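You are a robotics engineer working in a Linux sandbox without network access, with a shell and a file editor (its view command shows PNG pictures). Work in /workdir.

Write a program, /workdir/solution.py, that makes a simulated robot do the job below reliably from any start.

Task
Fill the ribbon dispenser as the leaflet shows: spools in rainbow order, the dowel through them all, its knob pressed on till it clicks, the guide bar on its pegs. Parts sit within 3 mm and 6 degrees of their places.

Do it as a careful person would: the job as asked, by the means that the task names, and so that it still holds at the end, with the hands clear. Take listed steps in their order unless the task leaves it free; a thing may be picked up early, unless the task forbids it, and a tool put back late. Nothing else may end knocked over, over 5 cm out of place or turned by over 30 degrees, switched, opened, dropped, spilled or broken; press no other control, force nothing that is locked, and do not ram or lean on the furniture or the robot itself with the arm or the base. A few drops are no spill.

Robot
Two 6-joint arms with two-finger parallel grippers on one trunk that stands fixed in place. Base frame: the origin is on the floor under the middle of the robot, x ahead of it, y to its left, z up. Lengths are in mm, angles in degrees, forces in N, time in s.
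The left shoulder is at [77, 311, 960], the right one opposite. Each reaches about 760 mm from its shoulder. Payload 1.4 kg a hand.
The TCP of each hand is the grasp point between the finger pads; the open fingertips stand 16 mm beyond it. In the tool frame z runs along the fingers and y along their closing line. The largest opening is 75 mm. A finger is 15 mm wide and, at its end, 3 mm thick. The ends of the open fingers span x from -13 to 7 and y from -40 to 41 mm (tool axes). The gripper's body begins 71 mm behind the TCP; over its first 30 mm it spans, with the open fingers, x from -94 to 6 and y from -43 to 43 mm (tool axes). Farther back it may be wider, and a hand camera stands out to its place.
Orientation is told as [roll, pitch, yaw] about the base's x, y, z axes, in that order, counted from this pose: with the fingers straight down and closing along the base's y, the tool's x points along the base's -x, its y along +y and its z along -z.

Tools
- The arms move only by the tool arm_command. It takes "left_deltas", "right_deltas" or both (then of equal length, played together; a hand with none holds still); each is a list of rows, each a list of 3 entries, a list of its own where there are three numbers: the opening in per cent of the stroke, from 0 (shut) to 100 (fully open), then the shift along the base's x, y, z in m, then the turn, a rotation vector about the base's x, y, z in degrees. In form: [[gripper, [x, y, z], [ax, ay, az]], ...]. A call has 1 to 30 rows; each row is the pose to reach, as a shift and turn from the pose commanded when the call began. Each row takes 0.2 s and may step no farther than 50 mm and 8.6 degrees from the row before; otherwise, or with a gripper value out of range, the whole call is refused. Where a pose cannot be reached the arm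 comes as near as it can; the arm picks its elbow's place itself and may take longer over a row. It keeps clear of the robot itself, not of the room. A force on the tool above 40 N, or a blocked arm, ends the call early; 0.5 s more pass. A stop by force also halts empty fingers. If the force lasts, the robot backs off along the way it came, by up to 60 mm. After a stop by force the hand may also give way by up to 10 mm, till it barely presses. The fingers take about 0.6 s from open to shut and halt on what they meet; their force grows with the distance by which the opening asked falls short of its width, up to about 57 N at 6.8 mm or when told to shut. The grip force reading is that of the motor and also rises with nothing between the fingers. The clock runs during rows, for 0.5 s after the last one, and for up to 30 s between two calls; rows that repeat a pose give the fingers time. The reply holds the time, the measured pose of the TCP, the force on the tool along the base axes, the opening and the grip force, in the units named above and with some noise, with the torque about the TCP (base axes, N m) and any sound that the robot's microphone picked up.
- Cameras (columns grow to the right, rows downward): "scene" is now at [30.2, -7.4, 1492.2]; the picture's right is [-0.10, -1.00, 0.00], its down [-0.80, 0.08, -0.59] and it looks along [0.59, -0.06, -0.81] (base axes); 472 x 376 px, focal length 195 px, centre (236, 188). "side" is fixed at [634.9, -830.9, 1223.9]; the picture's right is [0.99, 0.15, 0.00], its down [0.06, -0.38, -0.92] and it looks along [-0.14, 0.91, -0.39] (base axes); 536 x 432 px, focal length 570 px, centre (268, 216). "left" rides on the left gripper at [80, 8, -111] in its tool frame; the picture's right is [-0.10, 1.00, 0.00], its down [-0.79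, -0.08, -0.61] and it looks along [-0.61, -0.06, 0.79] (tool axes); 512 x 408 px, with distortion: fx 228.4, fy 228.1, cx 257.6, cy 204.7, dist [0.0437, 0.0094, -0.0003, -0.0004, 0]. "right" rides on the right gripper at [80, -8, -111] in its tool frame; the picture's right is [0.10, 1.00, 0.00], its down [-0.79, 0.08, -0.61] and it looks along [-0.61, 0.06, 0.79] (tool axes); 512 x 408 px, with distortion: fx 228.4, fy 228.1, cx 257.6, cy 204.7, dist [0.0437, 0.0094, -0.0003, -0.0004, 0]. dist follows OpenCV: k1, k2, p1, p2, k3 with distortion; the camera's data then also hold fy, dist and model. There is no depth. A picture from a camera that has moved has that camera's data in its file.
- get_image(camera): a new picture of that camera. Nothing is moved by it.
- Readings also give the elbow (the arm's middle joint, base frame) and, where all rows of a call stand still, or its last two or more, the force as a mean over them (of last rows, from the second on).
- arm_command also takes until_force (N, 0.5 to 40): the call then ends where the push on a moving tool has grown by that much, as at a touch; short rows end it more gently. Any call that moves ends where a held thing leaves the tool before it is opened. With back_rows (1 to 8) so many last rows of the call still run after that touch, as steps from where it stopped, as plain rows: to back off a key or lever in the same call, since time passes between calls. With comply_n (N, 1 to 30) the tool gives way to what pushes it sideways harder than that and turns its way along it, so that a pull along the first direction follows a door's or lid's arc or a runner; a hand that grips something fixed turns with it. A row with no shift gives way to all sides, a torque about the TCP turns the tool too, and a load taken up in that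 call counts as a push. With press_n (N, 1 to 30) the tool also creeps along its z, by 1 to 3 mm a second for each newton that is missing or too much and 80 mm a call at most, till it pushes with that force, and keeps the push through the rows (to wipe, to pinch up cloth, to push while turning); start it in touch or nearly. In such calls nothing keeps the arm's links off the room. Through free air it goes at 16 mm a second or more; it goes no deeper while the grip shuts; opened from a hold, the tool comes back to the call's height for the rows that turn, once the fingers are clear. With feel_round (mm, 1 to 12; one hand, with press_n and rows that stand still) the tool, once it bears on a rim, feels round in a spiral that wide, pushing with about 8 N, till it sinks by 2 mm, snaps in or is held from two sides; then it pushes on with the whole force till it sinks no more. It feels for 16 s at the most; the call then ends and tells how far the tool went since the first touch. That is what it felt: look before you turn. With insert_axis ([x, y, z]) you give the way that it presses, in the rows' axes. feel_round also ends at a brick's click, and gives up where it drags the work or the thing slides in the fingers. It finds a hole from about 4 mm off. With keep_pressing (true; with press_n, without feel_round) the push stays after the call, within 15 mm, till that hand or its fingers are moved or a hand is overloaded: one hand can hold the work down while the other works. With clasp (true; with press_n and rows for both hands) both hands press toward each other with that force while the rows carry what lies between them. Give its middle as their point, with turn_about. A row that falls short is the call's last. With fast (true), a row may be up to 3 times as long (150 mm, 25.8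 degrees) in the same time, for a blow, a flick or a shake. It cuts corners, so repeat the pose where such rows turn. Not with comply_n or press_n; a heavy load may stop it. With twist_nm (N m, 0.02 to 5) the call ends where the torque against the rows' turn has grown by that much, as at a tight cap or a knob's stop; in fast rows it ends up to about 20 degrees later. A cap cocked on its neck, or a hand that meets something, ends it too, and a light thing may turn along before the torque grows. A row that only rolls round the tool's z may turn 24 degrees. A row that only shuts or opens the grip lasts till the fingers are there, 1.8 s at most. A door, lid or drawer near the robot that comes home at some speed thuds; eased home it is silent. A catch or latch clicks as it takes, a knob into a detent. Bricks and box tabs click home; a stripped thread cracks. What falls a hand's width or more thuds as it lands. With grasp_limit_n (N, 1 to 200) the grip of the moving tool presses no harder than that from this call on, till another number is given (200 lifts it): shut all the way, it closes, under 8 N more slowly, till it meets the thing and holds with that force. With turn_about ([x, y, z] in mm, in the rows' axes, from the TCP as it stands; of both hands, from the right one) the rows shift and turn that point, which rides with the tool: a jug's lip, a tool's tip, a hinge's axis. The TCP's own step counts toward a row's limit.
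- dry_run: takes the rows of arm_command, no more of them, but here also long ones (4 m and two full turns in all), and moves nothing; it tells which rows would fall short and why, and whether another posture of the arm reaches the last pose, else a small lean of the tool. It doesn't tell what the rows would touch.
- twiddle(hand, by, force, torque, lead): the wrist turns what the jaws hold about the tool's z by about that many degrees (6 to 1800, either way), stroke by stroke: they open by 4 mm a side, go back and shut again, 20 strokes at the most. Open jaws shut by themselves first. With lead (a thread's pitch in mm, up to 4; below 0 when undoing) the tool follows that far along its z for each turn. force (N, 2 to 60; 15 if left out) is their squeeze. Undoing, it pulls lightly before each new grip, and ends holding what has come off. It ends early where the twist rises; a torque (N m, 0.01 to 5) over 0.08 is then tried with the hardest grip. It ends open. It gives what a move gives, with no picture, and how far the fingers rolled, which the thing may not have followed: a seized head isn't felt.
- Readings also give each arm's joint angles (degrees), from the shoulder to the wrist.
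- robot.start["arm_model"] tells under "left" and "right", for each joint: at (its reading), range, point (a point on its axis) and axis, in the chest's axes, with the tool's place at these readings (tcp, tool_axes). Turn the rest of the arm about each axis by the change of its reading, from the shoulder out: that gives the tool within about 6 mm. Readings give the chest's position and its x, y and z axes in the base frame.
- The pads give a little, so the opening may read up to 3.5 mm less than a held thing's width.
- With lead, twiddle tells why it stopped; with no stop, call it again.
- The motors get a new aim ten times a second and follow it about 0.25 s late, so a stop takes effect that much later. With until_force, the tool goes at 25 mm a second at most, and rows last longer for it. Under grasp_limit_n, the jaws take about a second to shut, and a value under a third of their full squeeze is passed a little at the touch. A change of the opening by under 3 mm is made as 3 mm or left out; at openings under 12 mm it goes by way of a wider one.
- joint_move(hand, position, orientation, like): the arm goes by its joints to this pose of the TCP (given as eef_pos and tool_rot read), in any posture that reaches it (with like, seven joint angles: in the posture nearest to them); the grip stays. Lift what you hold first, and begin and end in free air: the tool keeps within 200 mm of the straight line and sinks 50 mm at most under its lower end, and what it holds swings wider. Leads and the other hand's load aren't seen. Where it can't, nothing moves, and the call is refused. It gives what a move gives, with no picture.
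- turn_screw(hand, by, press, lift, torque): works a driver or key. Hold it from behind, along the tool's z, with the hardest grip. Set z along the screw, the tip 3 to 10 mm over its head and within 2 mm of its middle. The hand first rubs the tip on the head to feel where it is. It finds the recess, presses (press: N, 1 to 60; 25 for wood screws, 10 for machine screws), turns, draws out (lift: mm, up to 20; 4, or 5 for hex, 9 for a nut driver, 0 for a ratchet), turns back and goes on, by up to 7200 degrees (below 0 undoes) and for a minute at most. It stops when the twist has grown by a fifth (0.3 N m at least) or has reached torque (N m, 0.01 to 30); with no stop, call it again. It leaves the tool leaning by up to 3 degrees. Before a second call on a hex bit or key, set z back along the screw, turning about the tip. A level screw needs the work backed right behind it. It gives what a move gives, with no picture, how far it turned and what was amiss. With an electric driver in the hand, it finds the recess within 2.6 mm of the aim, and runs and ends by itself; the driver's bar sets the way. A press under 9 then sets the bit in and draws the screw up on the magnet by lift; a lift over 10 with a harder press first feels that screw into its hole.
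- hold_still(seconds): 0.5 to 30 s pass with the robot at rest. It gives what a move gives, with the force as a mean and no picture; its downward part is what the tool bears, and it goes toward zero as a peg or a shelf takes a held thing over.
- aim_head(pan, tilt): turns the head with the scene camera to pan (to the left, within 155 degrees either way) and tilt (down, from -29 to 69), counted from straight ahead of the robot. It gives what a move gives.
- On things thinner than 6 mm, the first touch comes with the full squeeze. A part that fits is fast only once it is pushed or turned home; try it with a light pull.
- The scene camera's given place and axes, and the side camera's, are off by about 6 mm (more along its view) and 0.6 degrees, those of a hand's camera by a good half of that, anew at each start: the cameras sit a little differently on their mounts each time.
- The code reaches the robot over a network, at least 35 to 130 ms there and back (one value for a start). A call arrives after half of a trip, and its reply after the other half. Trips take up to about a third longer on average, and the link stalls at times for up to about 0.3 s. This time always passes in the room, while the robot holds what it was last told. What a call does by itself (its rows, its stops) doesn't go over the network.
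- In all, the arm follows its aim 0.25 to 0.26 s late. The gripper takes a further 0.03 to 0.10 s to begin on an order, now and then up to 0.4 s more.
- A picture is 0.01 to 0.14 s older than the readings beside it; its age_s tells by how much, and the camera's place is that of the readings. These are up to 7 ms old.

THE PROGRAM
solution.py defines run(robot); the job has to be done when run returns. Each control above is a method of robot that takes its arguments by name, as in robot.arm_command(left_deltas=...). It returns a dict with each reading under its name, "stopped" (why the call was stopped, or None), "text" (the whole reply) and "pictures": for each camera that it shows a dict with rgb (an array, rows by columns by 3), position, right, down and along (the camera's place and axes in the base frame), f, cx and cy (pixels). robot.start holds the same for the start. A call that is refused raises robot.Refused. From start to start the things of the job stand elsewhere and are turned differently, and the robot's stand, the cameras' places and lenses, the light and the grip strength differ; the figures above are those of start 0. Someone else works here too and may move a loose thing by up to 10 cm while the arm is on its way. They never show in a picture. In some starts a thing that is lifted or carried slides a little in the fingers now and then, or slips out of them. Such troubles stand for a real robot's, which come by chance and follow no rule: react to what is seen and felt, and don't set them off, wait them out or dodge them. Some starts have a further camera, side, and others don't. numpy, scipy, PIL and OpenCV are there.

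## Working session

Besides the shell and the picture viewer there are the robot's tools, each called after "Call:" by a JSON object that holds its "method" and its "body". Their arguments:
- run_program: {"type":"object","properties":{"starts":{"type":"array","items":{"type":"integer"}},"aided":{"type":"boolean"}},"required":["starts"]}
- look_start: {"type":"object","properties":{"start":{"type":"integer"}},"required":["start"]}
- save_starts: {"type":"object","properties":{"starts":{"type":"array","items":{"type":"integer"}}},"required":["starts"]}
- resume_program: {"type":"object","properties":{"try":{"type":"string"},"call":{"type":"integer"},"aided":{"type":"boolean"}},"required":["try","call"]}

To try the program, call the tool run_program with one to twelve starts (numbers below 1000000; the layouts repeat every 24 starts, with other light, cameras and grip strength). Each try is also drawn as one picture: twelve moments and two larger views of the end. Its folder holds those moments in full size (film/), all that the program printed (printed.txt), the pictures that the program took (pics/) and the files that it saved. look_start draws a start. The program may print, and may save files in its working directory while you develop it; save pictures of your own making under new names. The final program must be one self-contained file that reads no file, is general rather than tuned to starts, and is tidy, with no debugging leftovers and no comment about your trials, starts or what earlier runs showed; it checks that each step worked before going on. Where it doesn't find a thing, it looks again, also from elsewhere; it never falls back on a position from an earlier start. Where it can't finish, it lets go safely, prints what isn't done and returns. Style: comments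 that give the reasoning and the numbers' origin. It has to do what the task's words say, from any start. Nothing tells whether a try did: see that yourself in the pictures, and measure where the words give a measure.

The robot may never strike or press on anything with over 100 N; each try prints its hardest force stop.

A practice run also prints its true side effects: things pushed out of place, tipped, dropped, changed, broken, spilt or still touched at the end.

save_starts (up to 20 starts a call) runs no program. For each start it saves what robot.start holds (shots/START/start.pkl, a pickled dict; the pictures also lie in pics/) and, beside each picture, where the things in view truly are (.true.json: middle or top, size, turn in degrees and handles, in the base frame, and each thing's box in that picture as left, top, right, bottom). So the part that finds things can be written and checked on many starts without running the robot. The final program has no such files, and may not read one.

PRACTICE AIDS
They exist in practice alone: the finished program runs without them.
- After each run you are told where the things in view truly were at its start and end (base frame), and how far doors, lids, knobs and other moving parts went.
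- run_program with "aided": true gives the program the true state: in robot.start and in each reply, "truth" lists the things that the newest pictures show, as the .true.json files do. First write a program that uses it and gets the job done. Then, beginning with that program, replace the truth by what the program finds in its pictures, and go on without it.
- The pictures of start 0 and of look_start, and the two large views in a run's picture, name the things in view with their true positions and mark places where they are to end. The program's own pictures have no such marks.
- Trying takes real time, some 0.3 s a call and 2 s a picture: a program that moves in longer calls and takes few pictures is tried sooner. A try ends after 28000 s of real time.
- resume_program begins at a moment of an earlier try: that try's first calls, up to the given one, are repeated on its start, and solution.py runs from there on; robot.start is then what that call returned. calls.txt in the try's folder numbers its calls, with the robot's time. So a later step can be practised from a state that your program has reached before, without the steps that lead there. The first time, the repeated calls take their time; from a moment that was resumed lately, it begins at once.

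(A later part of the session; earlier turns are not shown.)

```bash
cd /workdir; ls runs/004_start0 runs/004_start0/pics; head -c 7000 runs/004_start0/printed.txt; head -20 runs/004_start0/calls.txt
```

```text
runs/004_start0:
calls.txt
film
film.png
log.pkl
pics
printed.txt
solution.py

runs/004_start0/pics:
000_left.json
000_left.png
000_right.json
000_right.png
000_scene.json
000_scene.png
000_side.json
000_side.png
006_left.json
006_left.png
009_left.json
009_left.png
013_left.json
013_left.png
016_left.json
016_left.png
019_left.json
019_left.png
023_left.json
023_left.png
026_left.json
026_left.png
030_left.json
030_left.png
033_left.json
033_left.png
036_left.json
036_left.png
040_left.json
040_left.png
043_left.json
043_left.png
047_right.json
047_right.png
050_right.json
050_right.png
053_right.json
053_right.png
054_scene.json
054_scene.png
dict_keys(['dispenser cradle', 'red satin spool', 'orange satin spool', 'yellow satin spool', 'green satin spool', 'blue satin spool', 'purple satin spool', 'spool dowel', 'guide bar', 'end knob', 'grooved post', 'spool holder', 'post stand'])
0 err [ 1.7 -1.8 -0.2] [0.1 0.7 0.1] None [0.7, 0.1, 0.3] [1.9, 29.4, 0.0, 62.6, 87.2, 89.9, -18.2] [] 2.0 2.2
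1 err [ 1.2 -1.5  0.8] [0.1 0.6 0.1] None [-0.8, 0.3, -0.1] [1.9, 29.7, 0.0, 62.5, 87.2, 89.9, -18.2] [] 1.0 3.2
clock: 3.2
left_eef_pos: [418.8, 301.5, 999.2]
left_tool_rot: [0.1, -0.6, -20.1]
left_wrist_force: [-0.8, 0.3, -0.1]
left_torque: [0.0, 0.0, 0.01]
left_opening: 74.9
left_gripper_force: 0.1
left_joint angles: [1.9, 29.7, 0.0, 62.5, 87.2, 89.9, -18.2]
left_elbow: [211.1, 295.0, 1189.0]
right_eef_pos: [265.5, -461.1, 962.2]
right_tool_rot: [-0.7, -0.1, 0.0]
right_wrist_force: [0.5, 1.1, -0.6]
right_torque: [0.01, -0.02, 0.02]
right_opening: 74.9
right_gripper_force: 0.0
right_joint angles: [-32.6, 5.1, 0.0, 103.3, 71.1, 90.6, -32.5]
right_elbow: [97.0, -323.0, 1222.9]
left joints allow a turn about the tool's z of: [100.0, -140.0]
chest position: [-0.2, -0.0, 960.0]
chest axes: [[1.0, 0.0, 0.0], [0.0, 1.0, 0.0], [0.0, 0.0, 1.0]]
head pan, tilt: [-5.5, 54.0]
0 err [-1.7  2.7 -3.8] [ 0.4 -0.1  0.3] None [1.6, -0.3, 0.8] [10.8, 33.5, 0.0, 67.0, 31.4, 105.4, 13.8] [] 2.1 5.7
1 err [-0.7  1.1  0.8] [ 0.  -0.4  0. ] None [2.0, -1.0, 0.4] [10.8, 33.5, 0.0, 67.9, 30.9, 105.8, 13.8] [] 1.3 6.7
{'stopped': None, 'text': 'taken', 'taken': ''}
0 err [-0.4 -2.8 -1.2] [ 0.3  0.4 -0.4] None [-0.9, 1.0, 0.3] [14.5, 35.6, 0.0, 87.4, -1.0, 111.3, 13.2] [] 1.0 8.1
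1 err [-0.1 -1.1 -1.2] [ 0.1  0.4 -0.1] None [-0.2, 0.3, 0.1] [14.7, 35.6, 0.0, 87.5, -1.2, 111.3, 13.0] [] 0.9 9.1
{'stopped': None, 'text': 'taken', 'taken': ''}
0 err [-30.1 -20.4   4.5] [  1.9  26.6 -10. ] None [-2.3, 1.7, 0.0] [15.4, 60.1, 0.0, 20.6, 73.6, 97.3, 6.9] [] 1.6 11.1
1 err [-24.8 -22.   23. ] [ 0.8 23.5 -9.8] None [-1.8, 0.5, 0.9] [15.4, 63.7, 0.0, 17.2, 76.7, 97.2, 6.9] [] 1.1 11.9
{'stopped': None, 'text': 'taken', 'taken': ''}
0 err [  15.1 -130.7  -37.4] [ 0.8 23.7 -9.7] None [0.0, -0.6, -0.4] [15.5, 63.9, 0.0, 16.7, 76.9, 97.3, 6.9] [] 0.8 12.7
1 err [  14.9 -129.5  -38.7] [ 0.9 24.  -9.6] None [0.4, -0.7, -0.2] [15.6, 62.5, 0.0, 19.3, 75.4, 97.3, 6.8] [] 0.8 13.5
{'stopped': None, 'text': 'taken', 'taken': ''}
0 err [  -8.5 -125.2  -97.3] [ 0.9 23.7 -9.3] None [0.5, -0.5, 0.5] [15.9, 62.4, 0.0, 19.8, 75.3, 97.3, 6.9] [] 0.7 14.5
1 err [  -7.  -123.2  -95.7] [ 1.  23.2 -9. ] None [-1.5, 1.1, 0.4] [16.1, 63.3, 0.0, 18.1, 76.5, 97.1, 6.9] [] 0.9 15.4
{'stopped': None, 'text': 'taken', 'taken': ''}
0 err [ -54.6 -104.7  -93.9] [ 0.7 21.1 -8.1] None [-0.5, 0.5, 0.6] [17.3, 64.3, 0.0, 18.7, 77.1, 96.9, 7.2] [] 0.9 16.3
1 err [-49.9 -98.6 -88.4] [ 0.9 19.8 -7.6] None [-0.7, 0.0, 0.1] [17.9, 65.5, 0.0, 17.3, 78.4, 96.4, 7.5] [] 1.3 17.0
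{'stopped': None, 'text': 'taken', 'taken': ''}
0 err [-1.6  0.9 -2.3] [0.5 0.3 0.1] None [-2.1, 0.2, 0.3] [28.0, 73.2, 0.0, 29.1, 77.2, 89.7, 37.9] [] 1.4 19.0
1 err [ 2.6 -1.2  5. ] [-0.2 -0.7  0.1] None [1.7, -0.4, -0.8] [28.1, 73.5, 0.0, 30.2, 77.0, 89.8, 38.0] [] 0.8 20.0
{'stopped': None, 'text': 'taken', 'taken': ''}
0 err [ 2.5  2.5 -1.5] [-0.2 -0.1 -0.6] None [-2.3, -0.3, -0.5] [5.7, 53.9, 0.0, 55.3, 70.9, 90.2, 6.2] [] 1.6 22.2
1 err [ 0.4  1.1 -1.5] [0.1 0.3 0.2] None [-1.6, 0.3, 0.0] [5.4, 53.9, 0.0, 55.3, 70.5, 89.9, 5.2] [] 1.0 23.2
{'stopped': None, 'text': 'taken', 'taken': ''}
0 err [ 57.   28.9 -28.1] [0.2 3.3 0.3] None [-1.2, -0.3, -0.6] [2.9, 75.2, 0.0, 18.8, 82.7, 89.9, 2.6] [] 0.8 24.2
1 err [55.9 28.1 -9.7] [0.2 2.6 0.3] None [-1.0, 0.0, -0.9] [2.8, 77.9, 0.0, 17.6, 81.9, 89.9, 2.5] [] 0.8 25.0
{'stopped': None, 'text': 'taken', 'taken': ''}
0 err [  8.6 -88.9  40.2] [  1.5   1.5 -83.3] None [0.1, -0.1, -0.7] [3.9, 79.9, 0.0, 13.6, 84.6, 90.0, -2.8] [] 1.2 26.0
1 err [  5.2 -80.2  14.8] [  3.1   3.2 -76.5] None [-0.5, 1.0, 0.0] [5.3, 75.2, 0.0, 17.0, 83.7, 89.9, -8.2] [] 1.1 27.0
{'stopped': None, 'text': 'taken', 'taken': ''}
0 err [ -13.3 -161.1   21.5] [  2.6   3.4 -61.1] None [-0.6, 0.3, 0.1] [10.7, 76.6, 0.0, 15.8, 83.6, 90.3, -18.1] [] 1.2 28.2
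1 err [ -13.1 -141.5   21.4] [  2.8   3.9 -54.2] None [-0.1, -0.3, -0.6] [13.4, 77.0, 0.0, 14.9, 83.5, 90.4, -22.4] [] 1.4 29.2
{'stopped': None, 'text': 'taken', 'taken': ''}
0 err [ 6.7 11.9  9.8] [ 1.  -3.4  3.9] None [1.5, 0.3, 0.9] [-5.5, 27.9, 0.0, 68.0, 87.6, 89.5, -9.4] [] 2.1 31.4
1 err [3.9 0.5 1. ] [ 0.4 -0.9  0.1] None [-0.5, -0.1, -0.3] [-7.5, 26.7, 0.0, 67.3, 87.0, 89.7, -7.7] [] 0.9 32.4
{'stopped': None, 'text': 'taken', 'taken': ''}
0 err [24.1 20.8 -3. ] [-0.1  0.5  0.1] None [-1.5, -0.2, 0.2] [3.6, 46.6, 0.0, 45.2, 87.7, 89.9, 3.7] [] 2.2 35.0
1 err [21.6 18.  -1.3] [-0.1  0.5  0.1] None [-1.7, -0.5, -0.8] [3.9, 47.6, 0.0, 43.8, 88.1, 89.9, 4.0] [] 1.2 35.8
{'stopped': None, 'text': 'taken', 'taken': ''}
0 err [173.8 138.1 -75.2] [  3.6 -18.4  17.3] None [-1.8, -0.3, -0.3] [8.3, 59.5, 0.0, 27.0, 87.2, 89.7, 3.9] [] 1.1 37.0
1 err [167.4 131.3 -72.1] [  3.3 -17.2  16.3] None [0.6, 0.3, 0.9] [9.0, 61.5, 0.0, 23.7, 87.2, 89.6, 3.6] [] 0.9 37.8
{'stopped': None, 'text': 'taken', 'taken': ''}
0 err [ 16.9 147.1 -60.1] [-5.2  4.9 60.8] None [2.1, 0.9, 0.8] [11.0, 64.5, 0.0, 20.8, 88.0, 89.4, -1.1] [] 1.0 38.8
1 err [ 15.8 140.2 -59.6] [-5.4  5.2 57.6] None [0.9, 0.2, 0.6] [12.0, 65.6, 0.0, 18.6, 88.6, 89.4, -3.3] [] 0.9 39.6
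{'stopped': None, 'text': 'taken', 'taken': ''}
{'stopped': None, 'text': 'taken', 'taken': ''}
1 2.2 s arm_command
2 3.2 s arm_command
3 5.7 s arm_command
4 6.7 s arm_command
5 6.8 s get_image
6 8.1 s arm_command
7 9.1 s arm_command
8 9.2 s get_image
9 11.1 s arm_command
10 11.9 s arm_command
11 11.9 s get_image
12 12.7 s arm_command
13 13.5 s arm_command
14 13.7 s get_image
15 14.5 s arm_command
16 15.4 s arm_command
17 15.5 s get_image
18 16.3 s arm_command
19 17.0 s arm_command
20 17.1 s get_image
```

View /workdir/runs/004_start0/film.png

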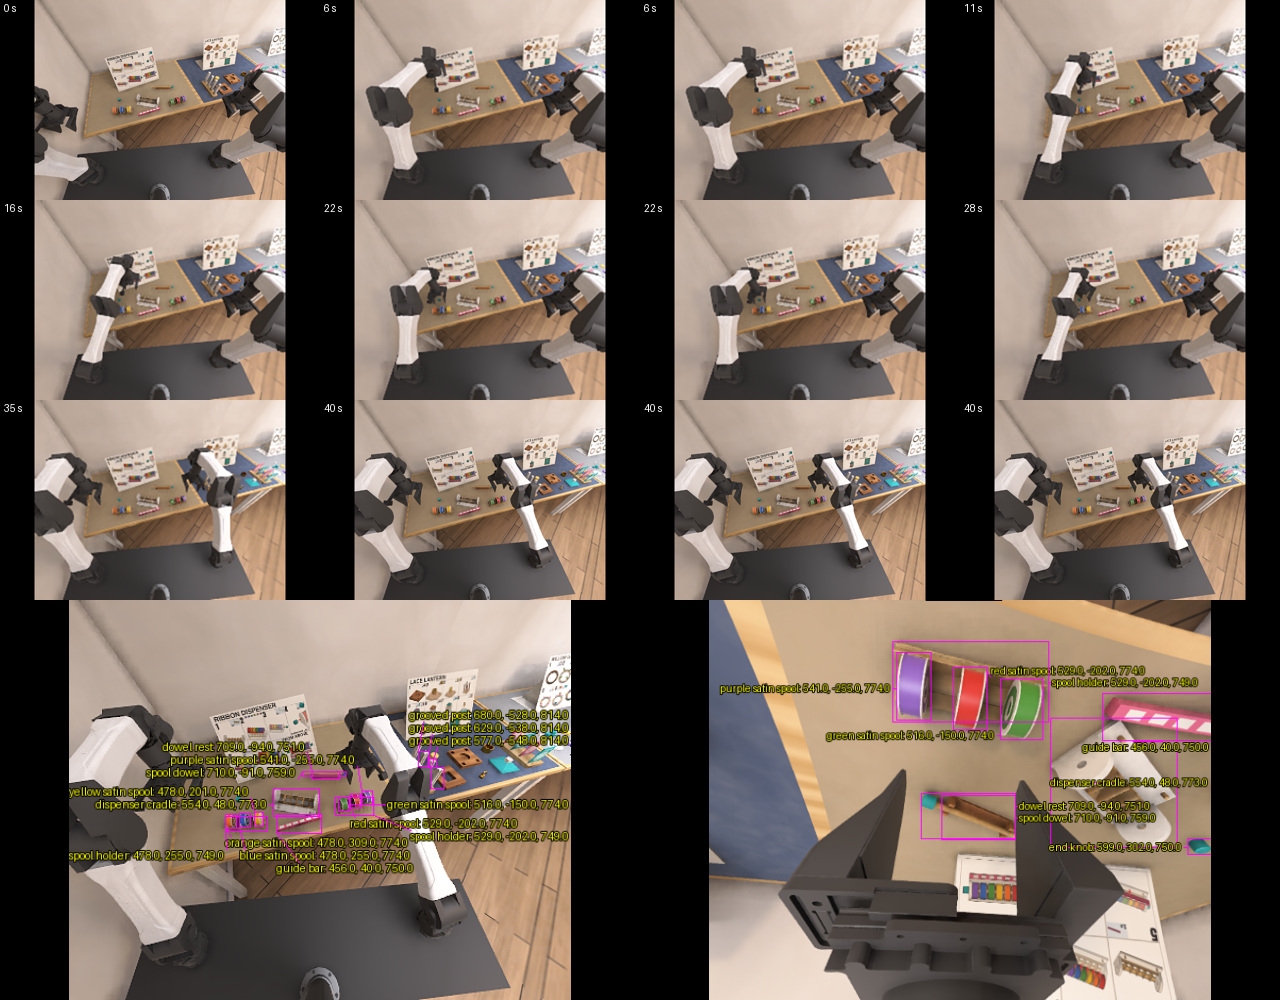

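```bash
cd /workdir; cat > mont.py <<'E'
import sys,cv2,numpy as np,glob,os
def mont(files,out,cols=4,scale=1.0,rot=False):
    ims=[]
    for f in files:
        im=cv2.imread(f) if isinstance(f,str) else f
        if rot: im=im[::-1,::-1].copy()
        im=cv2.resize(im,(int(512*scale),int(408*scale)),interpolation=cv2.INTER_CUBIC if scale>=1 else cv2.INTER_AREA)
        if isinstance(f,str): cv2.putText(im,os.path.basename(f)[:-4],(5,18),0,0.6,(0,255,255),2)
        ims.append(im)
    while len(ims)%cols: ims.append(np.zeros_like(ims[0]))
    cv2.imwrite(out,np.vstack([np.hstack(ims[i:i+cols]) for i in range(0,len(ims),cols)]))
if __name__=='__main__':
    mont(sys.argv[4:],sys.argv[1],int(sys.argv[2]),float(sys.argv[3]))
E
P=runs/004_start0/pics; python3 mont.py pics/m.png 3 1 $P/006_left.png $P/009_left.png $P/013_left.png $P/026_left.png $P/030_left.png $P/033_left.png $P/036_left.png $P/040_left.png $P/053_right.png
python3 -c "
import cv2
im=cv2.imread('$P/009_left.png')[::-1,::-1]
cv2.imwrite('pics/l.png',cv2.resize(im,None,fx=3,fy=3,interpolation=cv2.INTER_CUBIC))"
```

```text
(no output)
```

View /workdir/pics/m.png

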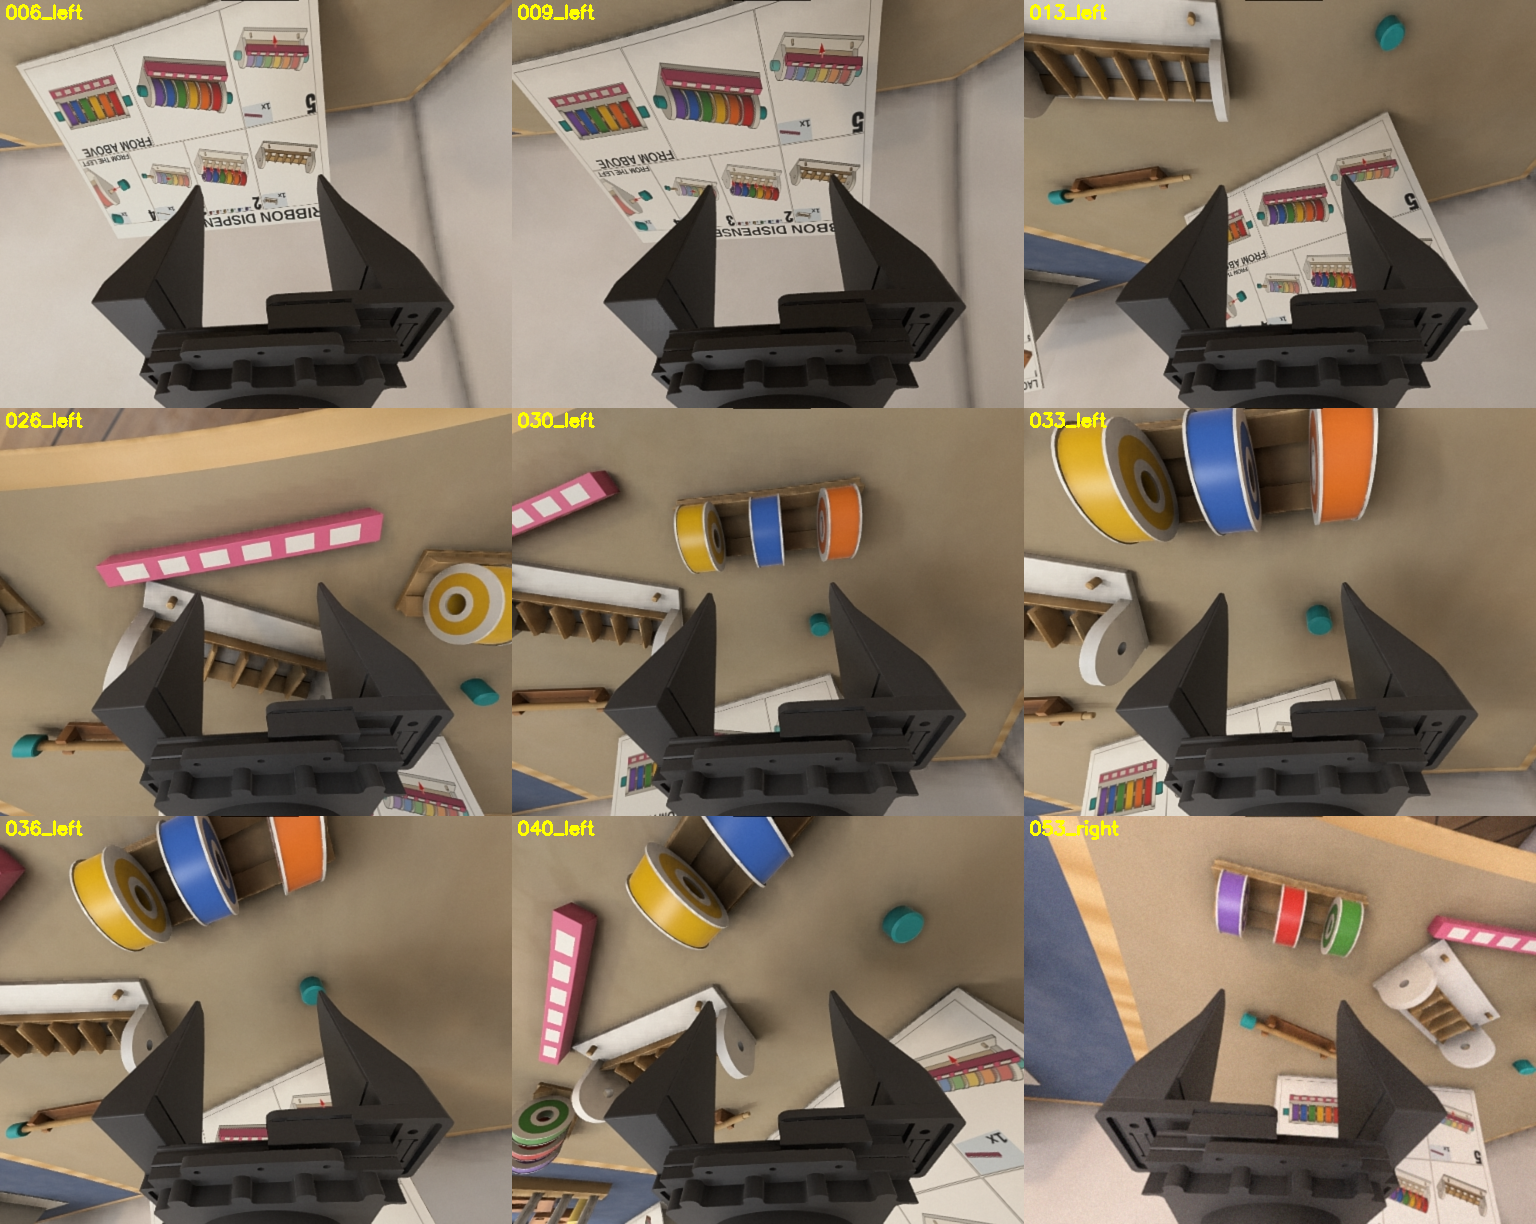

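```bash
mkdir -p /workdir/src && cd /workdir && cat > src/kin.py <<'E'
import cv2
import numpy as np
from scipy.spatial.transform import Rotation

DOWN = np.diag([-1.0, 1.0, -1.0])
SIDE = {'left': 1.0, 'right': -1.0}
def unit(v):
    v = np.asarray(v, float)
    return v / (np.linalg.norm(v, axis=-1, keepdims=True) + 1e-12)
def turn(vec):
    return cv2.Rodrigues(np.radians(np.asarray(vec, float)))[0]
def turn_of(R):
    return Rotation.from_matrix(R).as_rotvec(degrees=True)
def pose(R=None, p=(0, 0, 0)):
    T = np.eye(4)
    if R is not None: T[:3, :3] = R
    T[:3, 3] = p
    return T
def inv(T):
    return pose(T[:3, :3].T, -T[:3, :3].T @ T[:3, 3])
def apply(T, pts):
    return np.asarray(pts, float) @ T[:3, :3].T + T[:3, 3]
LO = np.array([-148, -88, 16, -88, 2, -118.])
HI = np.array([173, 118, 175, 88, 178, 118.])
def chain(hand):
    s = SIDE[hand]
    P = np.array([[60, 300 * s, 960], [80, 300 * s, 960], [80, 300 * s, 1224], [20, 300 * s, 1469], [20, 300 * s, 1543], [20, 300 * s, 1543.]])
    A = np.array([[0, 0, -s], [0, 1, 0], [0, 1, 0], [0, 1, 0], [-s, 0, 0], [0, 1, 0.]])
    M = pose(np.array([[1, 0, 0], [0, 0, -s], [0, s, 0.]]), [64, 133.7 * s, 1543])
    return P, A, M
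def fk(hand, q, full=False):
    P, A, M = chain(hand)
    T = np.eye(4); pts = []; axs=[]
    for p, a, v in zip(P, A, q):
        pts.append(apply(T, p)); axs.append(T[:3,:3]@a)
        R = turn(a * v)
        T = T @ pose(R, p - R @ p)
    return (T @ M, np.array(pts), np.array(axs)) if full else T @ M
def ik(hand, T):
    s = SIDE[hand]
    x, z = T[:3, 0], T[:3, 2]
    w = T[:3, 3] - 166.3 * z - 44 * x - [60, 300 * s, 960]
    az = np.arctan2(w[1], w[0])
    out = np.array([np.cos(az), np.sin(az), 0]); n = np.array([-np.sin(az), np.cos(az), 0])
    pitch = np.arctan2(z @ out, z[2]) % (2 * np.pi)
    r, h = w @ out - 20 - 74 * np.sin(pitch), w[2] - 74 * np.cos(pitch)
    l1, l2, bend = 264.0, np.hypot(245, 60), np.arctan2(60, 245)
    c = (r * r + h * h - l1 * l1 - l2 * l2) / (2 * l1 * l2)
    e = np.arccos(np.clip(c, -1, 1))
    q2 = np.arctan2(r, h) - np.arctan2(l2 * np.sin(e), l1 + l2 * np.cos(e))
    q6 = np.arccos(np.clip(-s * (z @ n), -1, 1))
    x0 = out * np.cos(pitch) - np.array([0, 0, 1.]) * np.sin(pitch)
    q7 = -s * np.arctan2(np.cross(x0, x) @ z, x0 @ x)
    q = np.degrees([-s * az, q2, e + bend, pitch - q2 - e - bend, q6, q7])
    if c > 1: q[2] -= (np.hypot(r, h) - l1 - l2)
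    return q
def margin(hand, T):
    q = ik(hand, T)
    return min((q - LO).min(), (HI - q).min())
E
cat > t.py <<'E'
import sys; sys.path.insert(0,'src')
from kin import *
import pickle
np.set_printoptions(precision=2,suppress=True,linewidth=150)
for s in [0,2,5]:
  st=pickle.load(open(f'shots/{s}/start.pkl','rb'))
  for h in SIDE:
    q=np.delete(st[h+'_joint angles'],2)
    T=fk(h,q); print(T[:3,3]-st[h+'_eef_pos'], ik(h,T)-q, Rotation.from_matrix(T[:3,:3]@DOWN).as_euler('xyz',degrees=True)-st[h+'_tool_rot'])
rng=np.random.default_rng(0)
for h in SIDE:
  for i in range(3):
    q=rng.uniform([-60,20,20,-60,30,-110],[60,80,100,88,150,110]); print(ik(h,fk(h,q))-q)
E
python3 t.py
```

```text
[ 0.21  0.35 -0.34] [ 0.  0.  0. -0.  0.  0.] [ 0.   -0.04  0.  ]
[ 0.01 -0.05 -0.05] [ 0.  0.  0. -0.  0.  0.] [ 0.01 -0.05 -0.  ]
[-0.44  0.24 -0.06] [ 0.  0.  0. -0.  0.  0.] [-0.02 -0.06 -0.  ]
[-0.45  0.01 -0.29] [ 0. -0.  0.  0.  0.  0.] [-0.08  0.05  0.1 ]
[-0.11 -0.12  0.07] [-0. -0.  0. -0.  0. -0.] [-0.01  0.04 -0.  ]
[0.21 0.34 0.13] [-0.  0.  0. -0.  0. -0.] [0.02 0.03 0.1 ]
[-0.  0. -0.  0.  0.  0.]
[-0.  0.  0. -0.  0. -0.]
[ 0.  0. -0.  0. -0.  0.]
[-0. -0.  0. -0.  0.  0.]
[ 0.  0. -0.  0. -0. -0.]
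[-0.  0. -0.  0. -0. -0.]
```

```bash
cd /workdir && cat > src/explore_lib.py <<'E'
import pickle, time
class Rig:
    def __init__(s, robot):
        s.robot = robot; s.r = robot.start; s.log = [('start', {}, s.slim(robot.start))]; s.grip = {'left': 100, 'right': 100}
    def slim(s, r):
        return {k: v for k, v in r.items()}
    def call(s, name, **kw):
        r = getattr(s.robot, name)(**kw)
        s.log.append((name, kw, r))
        if 'left_eef_pos' in r: s.r = r
        return r
    def T(s, h):
        return pose(Rotation.from_euler('xyz', s.r[h + '_tool_rot'], degrees=True).as_matrix() @ DOWN, s.r[h + '_eef_pos'])
    def q(s, h): return ik(h, s.T(h))
    def play(s, h, path, rest=1, **kw):
        ref = s.T(h)
        path = path + [path[-1]] * rest
        while path:
            part, path = path[:30], path[30:]
            rows = [[s.grip[h], ((T[:3, 3] - ref[:3, 3]) / 1000).tolist(), turn_of(T[:3, :3] @ ref[:3, :3].T).tolist()] for T in part]
            r = s.call('arm_command', **{h + '_deltas': rows}, **kw); ref = part[-1]
            if r['stopped']: print('STOP', r['stopped']); break
        return r
    def jgo(s, h, T, **kw):
        q0, q1 = s.q(h), ik(h, T)
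        for n in range(1, 60):
            path = [fk(h, q0 + (q1 - q0) * (1 - np.cos(np.pi * i / n)) / 2) for i in range(n + 1)]
            if all(np.linalg.norm(a[:3, 3] - b[:3, 3]) < 45 and np.linalg.norm(turn_of(a[:3, :3] @ b[:3, :3].T)) < 8.2 for a, b in zip(path, path[1:])): break
        return s.play(h, path[1:], **kw)
    def lgo(s, h, T, step=30, **kw):
        A = s.T(h); d = T[:3, 3] - A[:3, 3]; w = turn_of(T[:3, :3] @ A[:3, :3].T)
        n = int(max(np.linalg.norm(d) / step, np.linalg.norm(w) / 7)) + 1
        return s.play(h, [pose(turn(w * i / n) @ A[:3, :3], A[:3, 3] + d * i / n) for i in range(1, n + 1)], **kw)
    def set_grip(s, h, g, **kw):
        s.grip[h] = g
        return s.play(h, [s.T(h)], **kw)
    def pic(s, c): return s.call('get_image', camera=c)
    def save(s): pickle.dump(s.log, open('log.pkl', 'wb'))
HULL = np.array([[0, 41, 16], [0, -41, 16], [-94, 45, -71], [-94, -45, -71], [10, 60, -71], [10, -60, -71], [105, 30, -100], [105, -30, -100], [105, 30, -140], [105, -30, -140], [-94, 45, -166], [-94, -45, -166.]])
def aim(z, x):
    z = unit(z); x = unit(x - z * (np.asarray(x) @ z))
    return np.column_stack([x, np.cross(z, x), z])
def view(h, target, rng, dist=(150, 260), floor=835, tilt=60, xmax=720):
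    for k in range(20000):
        az = rng.uniform(0, 2 * np.pi); el = np.radians(rng.uniform(0, tilt)); ro = rng.uniform(0, 2 * np.pi)
        R = aim([np.sin(el) * np.cos(az), np.sin(el) * np.sin(az), -np.cos(el)], np.array([np.cos(ro), np.sin(ro), 0]))
        d = rng.uniform(*dist)
        T = pose(R, target - R @ [80 - 0.25 * d, 0, d - 111])
        H = apply(T, HULL)
        if margin(h, T) > 5 and H[:, 2].min() > floor and H[:, 0].max() < xmax and ik(h,T)[2] > 25: return T
def tour(h, Ts, q):
    Ts = list(Ts); out = []
    while Ts:
        i = int(np.argmin([np.abs(ik(h, T) - q).max() for T in Ts])); out.append(Ts.pop(i)); q = ik(h, out[-1])
    return out
def safe_go(g, h, T, floor=825):
    q0, q1 = g.q(h), ik(h, T)
    low = min(apply(fk(h, q0 + (q1 - q0) * t), HULL)[:, 2].min() for t in np.linspace(0, 1, 20))
    if low < floor:
        qm = (q0 + q1) / 2; qm[1] -= 15; g.jgo(h, fk(h, qm))
    g.jgo(h, T)
E
cat > src/exp1.py <<'E'
def run(robot):
    g = Rig(robot); rng = np.random.default_rng(1)
    W = {t['name']: np.array(t['centre']) for t in robot.start['truth']}
    home = {h: g.T(h) for h in SIDE}
    for h in SIDE:
        Ts = [view(h, W['dispenser cradle'], rng) for i in range(22)]
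        if h == 'left':
            Ts += [view(h, W['end knob'], rng, (150, 180), 790) for i in range(2)] + [view(h, W['guide bar'], rng) for i in range(3)] + [view(h, W['blue satin spool'], rng) for i in range(4)]
        else:
            Ts += [view(h, W['spool dowel'], rng, (150, 220), 810, 70, 740) for i in range(5)] + [view(h, W['red satin spool'], rng) for i in range(4)]
        for T in tour(h, Ts, g.q(h)):
            safe_go(g, h, T); g.pic(h)
        T = pose(aim([0.5, -0.25 * SIDE[h], -0.8], np.array([0, -SIDE[h], 0])), [550, 50, 850])
        print(ik(h, T))
        safe_go(g, h, T)
        for op in (100, 75, 50, 25, 0, 100):
            g.set_grip(h, op, rest=3); g.pic(h)
        for ax in range(3):
            for d in [1] * 6 + [-1] * 12 + [1] * 6:
                v = np.zeros(3); v[ax] = d / 1000
                a = g.T(h)
                g.call('arm_command', **{h + '_deltas': [[100, v.tolist(), [0, 0, 0]]] * 2})
            if h == 'right': break
        safe_go(g, h, home[h])
    g.save()
E
cat src/kin.py src/explore_lib.py src/exp1.py > solution.py
```

```text
(no output)
```

Call:
{"method": "run_program", "body": {"starts": [0], "aided": true}}

```text
start 0: the program ran to its end; ended at 302 s after 263 calls; force stops 0; side effects: none; picture: runs/005_start0/film.png
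truly, at the start (base frame, mm): dispenser cradle middle [554.0, 48.0, 773.0], turned -107.0 degrees; red satin spool middle [529.0, -202.0, 774.0], turned -166.0 degrees; orange satin spool middle [478.0, 309.0, 774.0], turned -180.0 degrees; yellow satin spool middle [478.0, 201.0, 774.0], turned 0.0 degrees; green satin spool middle [516.0, -150.0, 774.0], turned 13.0 degrees; blue satin spool middle [478.0, 255.0, 774.0], turned 180.0 degrees; purple satin spool middle [541.0, -255.0, 774.0], turned 13.0 degrees; spool dowel middle [710.0, -91.0, 759.0], turned -68.0 degrees; guide bar middle [456.0, 40.0, 750.0], turned -76.0 degrees; end knob middle [599.0, 302.0, 750.0], turned 172.0 degrees; grooved post middle [577.0, -548.0, 814.0], turned -79.0 degrees; spool holder middle [478.0, 255.0, 749.0], turned -90.0 degrees; grooved post middle [629.0, -538.0, 814.0], turned -79.0 degrees; spool holder middle [529.0, -202.0, 749.0], turned -77.0 degrees; grooved post middle [680.0, -528.0, 814.0], turned -79.0 degrees; post stand middle [654.0, -533.0, 751.0], turned 11.0 degrees
truly, at the end (base frame, mm): dispenser cradle middle [554.0, 48.0, 773.0], turned -107.0 degrees; red satin spool middle [529.0, -202.0, 774.0], turned -166.0 degrees; orange satin spool middle [478.0, 309.0, 774.0], turned -180.0 degrees; yellow satin spool middle [478.0, 201.0, 774.0], turned 0.0 degrees; green satin spool middle [516.0, -150.0, 774.0], turned 13.0 degrees; blue satin spool middle [478.0, 255.0, 774.0], turned 180.0 degrees; purple satin spool middle [541.0, -255.0, 774.0], turned 13.0 degrees; spool dowel middle [710.0, -91.0, 759.0], turned -68.0 degrees; guide bar middle [456.0, 40.0, 750.0], turned -76.0 degrees; end knob middle [599.0, 302.0, 750.0], turned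 172.0 degrees; grooved post middle [577.0, -548.0, 814.0], turned -79.0 degrees; spool holder middle [478.0, 255.0, 749.0], turned -90.0 degrees; grooved post middle [629.0, -538.0, 814.0], turned -79.0 degrees; spool holder middle [529.0, -202.0, 749.0], turned -77.0 degrees; grooved post middle [680.0, -528.0, 814.0], turned -79.0 degrees; post stand middle [654.0, -533.0, 751.0], turned 11.0 degrees
[ 21.86857202  38.37000716  96.28048319  10.49518947  87.31194713
 108.43383438]
[ 32.81401864  47.6511778   79.54165873  18.02257162  93.57454857
 117.41536173]
```

```bash
cd /workdir; P=runs/005_start0/pics; L=($(ls $P/*_left.png | tail -n +2)); R=($(ls $P/*_right.png | tail -n +2)); python3 mont.py pics/m.png 5 0.75 ${L[@]:0:30};  python3 mont.py pics/m2.png 5 0.75 ${R[@]:0:30}
cat > t.py <<'E'
import sys; sys.path.insert(0,'src')
from kin import *
import pickle
np.set_printoptions(precision=1,suppress=True,linewidth=170)
log=pickle.load(open('runs/005_start0/log.pkl','rb'))
prev=None
for n,kw,r in log:
    if n=='arm_command':
        h='left' if 'left_deltas' in kw else 'right'
        d=kw[h+'_deltas']
        if len(d)==2 and abs(np.sum(d[0][1]))==0.001:
            print(h[0],np.array(d[0][1])*1000,np.array(r[h+'_eef_pos']),r[h+'_tool_rot'],r[h+'_wrist_force'])
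E
python3 t.py | head -74
```

```text
l [1. 0. 0.] [552.5  46.6 860.2] [-33.7, 12.9, 82.5] [0.0, -0.3, 0.3]
l [1. 0. 0.] [552.2  46.8 858.8] [-33.5, 12.8, 82.5] [0.0, 0.1, -0.2]
l [1. 0. 0.] [553.3  47.1 858.6] [-33.6, 12.8, 82.6] [-0.2, -0.2, 0.6]
l [1. 0. 0.] [553.4  47.2 858.5] [-33.6, 12.8, 82.6] [-0.2, 0.2, -0.3]
l [1. 0. 0.] [554.3  47.  857.9] [-33.6, 12.8, 82.6] [-0.6, -0.1, 0.1]
l [1. 0. 0.] [555.3  47.  857.2] [-33.6, 12.8, 82.6] [-0.4, 0.4, -0.4]
l [-1.  0.  0.] [555.3  47.  857.2] [-33.6, 12.8, 82.6] [-0.9, 0.3, 0.1]
l [-1.  0.  0.] [555.2  47.1 857.3] [-33.6, 12.8, 82.7] [-0.3, -0.4, -0.2]
l [-1.  0.  0.] [553.9  48.5 855.1] [-33.3, 12.8, 82.7] [-0.3, -0.1, 0.0]
l [-1.  0.  0.] [551.7  48.6 852.3] [-33.1, 12.7, 82.7] [-0.2, -1.5, 0.6]
l [-1.  0.  0.] [551.6  48.6 852.3] [-33.1, 12.7, 82.7] [0.6, 0.2, -0.1]
l [-1.  0.  0.] [549.9  49.1 851.8] [-33.0, 12.7, 82.7] [1.2, -0.2, 1.0]
l [-1.  0.  0.] [548.8  49.3 852.1] [-33.0, 12.7, 82.7] [0.0, -0.5, 0.5]
l [-1.  0.  0.] [548.8  49.3 852.1] [-33.0, 12.7, 82.7] [1.5, -0.7, 0.1]
l [-1.  0.  0.] [547.4  49.5 852.7] [-33.0, 12.7, 82.7] [0.3, 0.2, -0.3]
l [-1.  0.  0.] [547.5  50.4 853.2] [-33.1, 12.7, 82.8] [1.9, -1.8, -0.7]
l [-1.  0.  0.] [545.7  49.3 852.9] [-33.1, 12.7, 82.6] [0.7, -0.9, 0.1]
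l [-1.  0.  0.] [544.7  49.6 852.8] [-33.1, 12.7, 82.6] [1.1, 0.5, 0.6]
l [1. 0. 0.] [544.7  49.6 852.8] [-33.1, 12.7, 82.6] [0.5, 0.4, 0.6]
l [1. 0. 0.] [544.8  49.7 852.8] [-33.1, 12.7, 82.6] [-0.6, -0.6, 0.0]
l [1. 0. 0.] [544.9  49.7 852.8] [-33.1, 12.7, 82.6] [0.9, 0.1, -0.3]
l [1. 0. 0.] [547.4  49.5 855.2] [-33.5, 12.8, 82.6] [0.1, 0.4, 0.0]
l [1. 0. 0.] [548.9  49.3 856.7] [-33.7, 12.8, 82.6] [-0.4, 0.4, 0.1]
l [1. 0. 0.] [550.4  49.4 856.4] [-33.8, 12.9, 82.6] [-1.1, -0.2, 0.1]
l [0. 1. 0.] [550.5  49.8 856.5] [-33.7, 12.8, 82.6] [0.3, 0.0, -0.8]
l [0. 1. 0.] [550.9  50.3 856.2] [-33.7, 12.8, 82.7] [0.5, 0.9, 0.5]
l [0. 1. 0.] [551.5  51.6 857. ] [-33.8, 12.8, 82.7] [1.6, -0.2, -0.5]
l [0. 1. 0.] [551.4  51.5 856.6] [-33.7, 12.8, 82.7] [0.9, -0.3, 0.3]
l [0. 1. 0.] [551.7  52.9 856.4] [-33.7, 12.8, 82.7] [0.1, -0.9, -0.8]
l [0. 1. 0.] [550.9  53.2 855.1] [-33.6, 12.8, 82.7] [-0.1, -1.0, -0.1]
l [ 0. -1.  0.] [550.8  52.8 855. ] [-33.6, 12.8, 82.7] [0.3, -0.7, -0.3]
l [ 0. -1.  0.] [550.7  52.5 855.1] [-33.6, 12.8, 82.7] [0.1, 0.2, 0.3]
l [ 0. -1.  0.] [550.5  52.  855.1] [-33.6, 12.8, 82.6] [-0.5, -0.6, -0.7]
l [ 0. -1.  0.] [549.8  51.  855.1] [-33.6, 12.8, 82.5] [0.6, -0.2, 0.8]
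l [ 0. -1.  0.] [549.9  51.  855.2] [-33.6, 12.8, 82.5] [-0.1, 0.0, 0.5]
l [ 0. -1.  0.] [550.5  50.4 856.3] [-33.7, 12.8, 82.5] [-0.7, 1.0, -0.8]
l [ 0. -1.  0.] [550.   49.7 856.1] [-33.6, 12.8, 82.5] [-0.8, 0.5, -0.2]
l [ 0. -1.  0.] [549.9  47.7 856.5] [-33.7, 12.9, 82.4] [-0.9, 0.6, -0.4]
l [ 0. -1.  0.] [550.5  46.8 856.3] [-33.7, 12.9, 82.4] [-1.6, -0.4, 0.7]
l [ 0. -1.  0.] [550.5  46.7 856.3] [-33.7, 12.9, 82.4] [0.8, 1.0, -0.4]
l [ 0. -1.  0.] [551.6  45.3 856.2] [-33.8, 13.0, 82.3] [-0.7, 0.5, 0.6]
l [ 0. -1.  0.] [551.4  43.9 856.7] [-33.8, 13.0, 82.3] [0.1, 0.5, -0.2]
l [0. 1. 0.] [551.5  44.2 856.7] [-33.8, 13.0, 82.3] [-1.1, 0.2, -1.2]
l [0. 1. 0.] [551.9  45.  856.6] [-33.8, 13.0, 82.4] [0.4, 0.1, 0.8]
l [0. 1. 0.] [552.4  45.7 857. ] [-33.8, 13.0, 82.4] [0.3, -0.1, 0.9]
l [0. 1. 0.] [552.3  45.7 856.8] [-33.8, 13.0, 82.4] [0.0, 0.1, -0.7]
l [0. 1. 0.] [552.7  46.9 856.5] [-33.8, 12.9, 82.5] [0.3, 0.0, -0.8]
l [0. 1. 0.] [551.4  47.5 855.6] [-33.6, 12.9, 82.6] [0.6, -0.2, 0.3]
l [0. 0. 1.] [551.3  47.4 855.7] [-33.6, 12.9, 82.6] [0.4, 0.1, 0.2]
l [0. 0. 1.] [552.   48.3 855.3] [-33.5, 12.8, 82.6] [-0.1, -0.9, -0.8]
l [0. 0. 1.] [551.6  47.9 855.2] [-33.5, 12.8, 82.6] [1.5, -0.3, -0.6]
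l [0. 0. 1.] [550.7  48.4 856.3] [-33.3, 12.8, 82.7] [1.0, -0.4, -0.4]
l [0. 0. 1.] [550.3  48.8 856.2] [-33.2, 12.7, 82.7] [1.2, -1.3, -0.2]
l [0. 0. 1.] [550.1  49.1 856.9] [-33.1, 12.7, 82.7] [0.7, 0.2, -0.5]
l [ 0.  0. -1.] [550.1  48.6 857.1] [-33.1, 12.7, 82.7] [-1.1, 0.5, -1.6]
l [ 0.  0. -1.] [550.   48.5 857.1] [-33.2, 12.7, 82.7] [-0.5, 0.5, 0.2]
l [ 0.  0. -1.] [550.3  49.1 857.1] [-33.2, 12.7, 82.7] [0.5, 1.0, -0.3]
l [ 0.  0. -1.] [550.7  48.6 857.3] [-33.3, 12.8, 82.7] [1.6, -0.8, 0.1]
l [ 0.  0. -1.] [550.9  48.2 857.5] [-33.5, 12.8, 82.6] [-0.2, 0.1, 0.6]
l [ 0.  0. -1.] [550.9  48.2 857.4] [-33.5, 12.8, 82.6] [0.1, -0.4, -0.6]
l [ 0.  0. -1.] [551.2  48.4 857.7] [-33.6, 12.8, 82.6] [0.5, -0.4, 1.0]
l [ 0.  0. -1.] [551.9  48.4 858. ] [-33.8, 12.9, 82.6] [0.7, -0.1, 0.4]
l [ 0.  0. -1.] [551.2  47.9 856.8] [-33.8, 12.9, 82.5] [-1.3, 0.2, 0.4]
l [ 0.  0. -1.] [550.7  47.  855.9] [-33.8, 12.9, 82.4] [-1.1, 0.4, -0.3]
l [ 0.  0. -1.] [550.9  48.6 853.3] [-33.6, 12.8, 82.6] [0.5, -0.3, -0.4]
l [ 0.  0. -1.] [551.3  48.2 853. ] [-33.7, 12.9, 82.6] [-0.2, 0.1, 0.1]
l [0. 0. 1.] [551.4  48.4 853. ] [-33.7, 12.9, 82.6] [-0.1, 0.0, 0.0]
l [0. 0. 1.] [551.5  48.6 853.1] [-33.7, 12.9, 82.6] [-0.8, 0.2, 0.3]
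l [0. 0. 1.] [551.2  48.3 853.1] [-33.7, 12.9, 82.6] [-0.2, 0.9, 0.4]
l [0. 0. 1.] [551.1  48.6 853. ] [-33.6, 12.8, 82.6] [0.7, -0.7, 0.4]
l [0. 0. 1.] [550.9  48.4 852.3] [-33.4, 12.8, 82.6] [-0.8, 0.5, -0.7]
l [0. 0. 1.] [550.5  48.6 852.1] [-33.3, 12.8, 82.6] [-0.9, 0.6, -0.6]
r [1. 0. 0.] [551.7  51.2 856.9] [33.5, 12.5, -82.3] [1.0, 0.5, -0.5]
r [1. 0. 0.] [553.4  50.  857. ] [33.5, 12.5, -82.4] [0.7, 0.6, -0.3]
```

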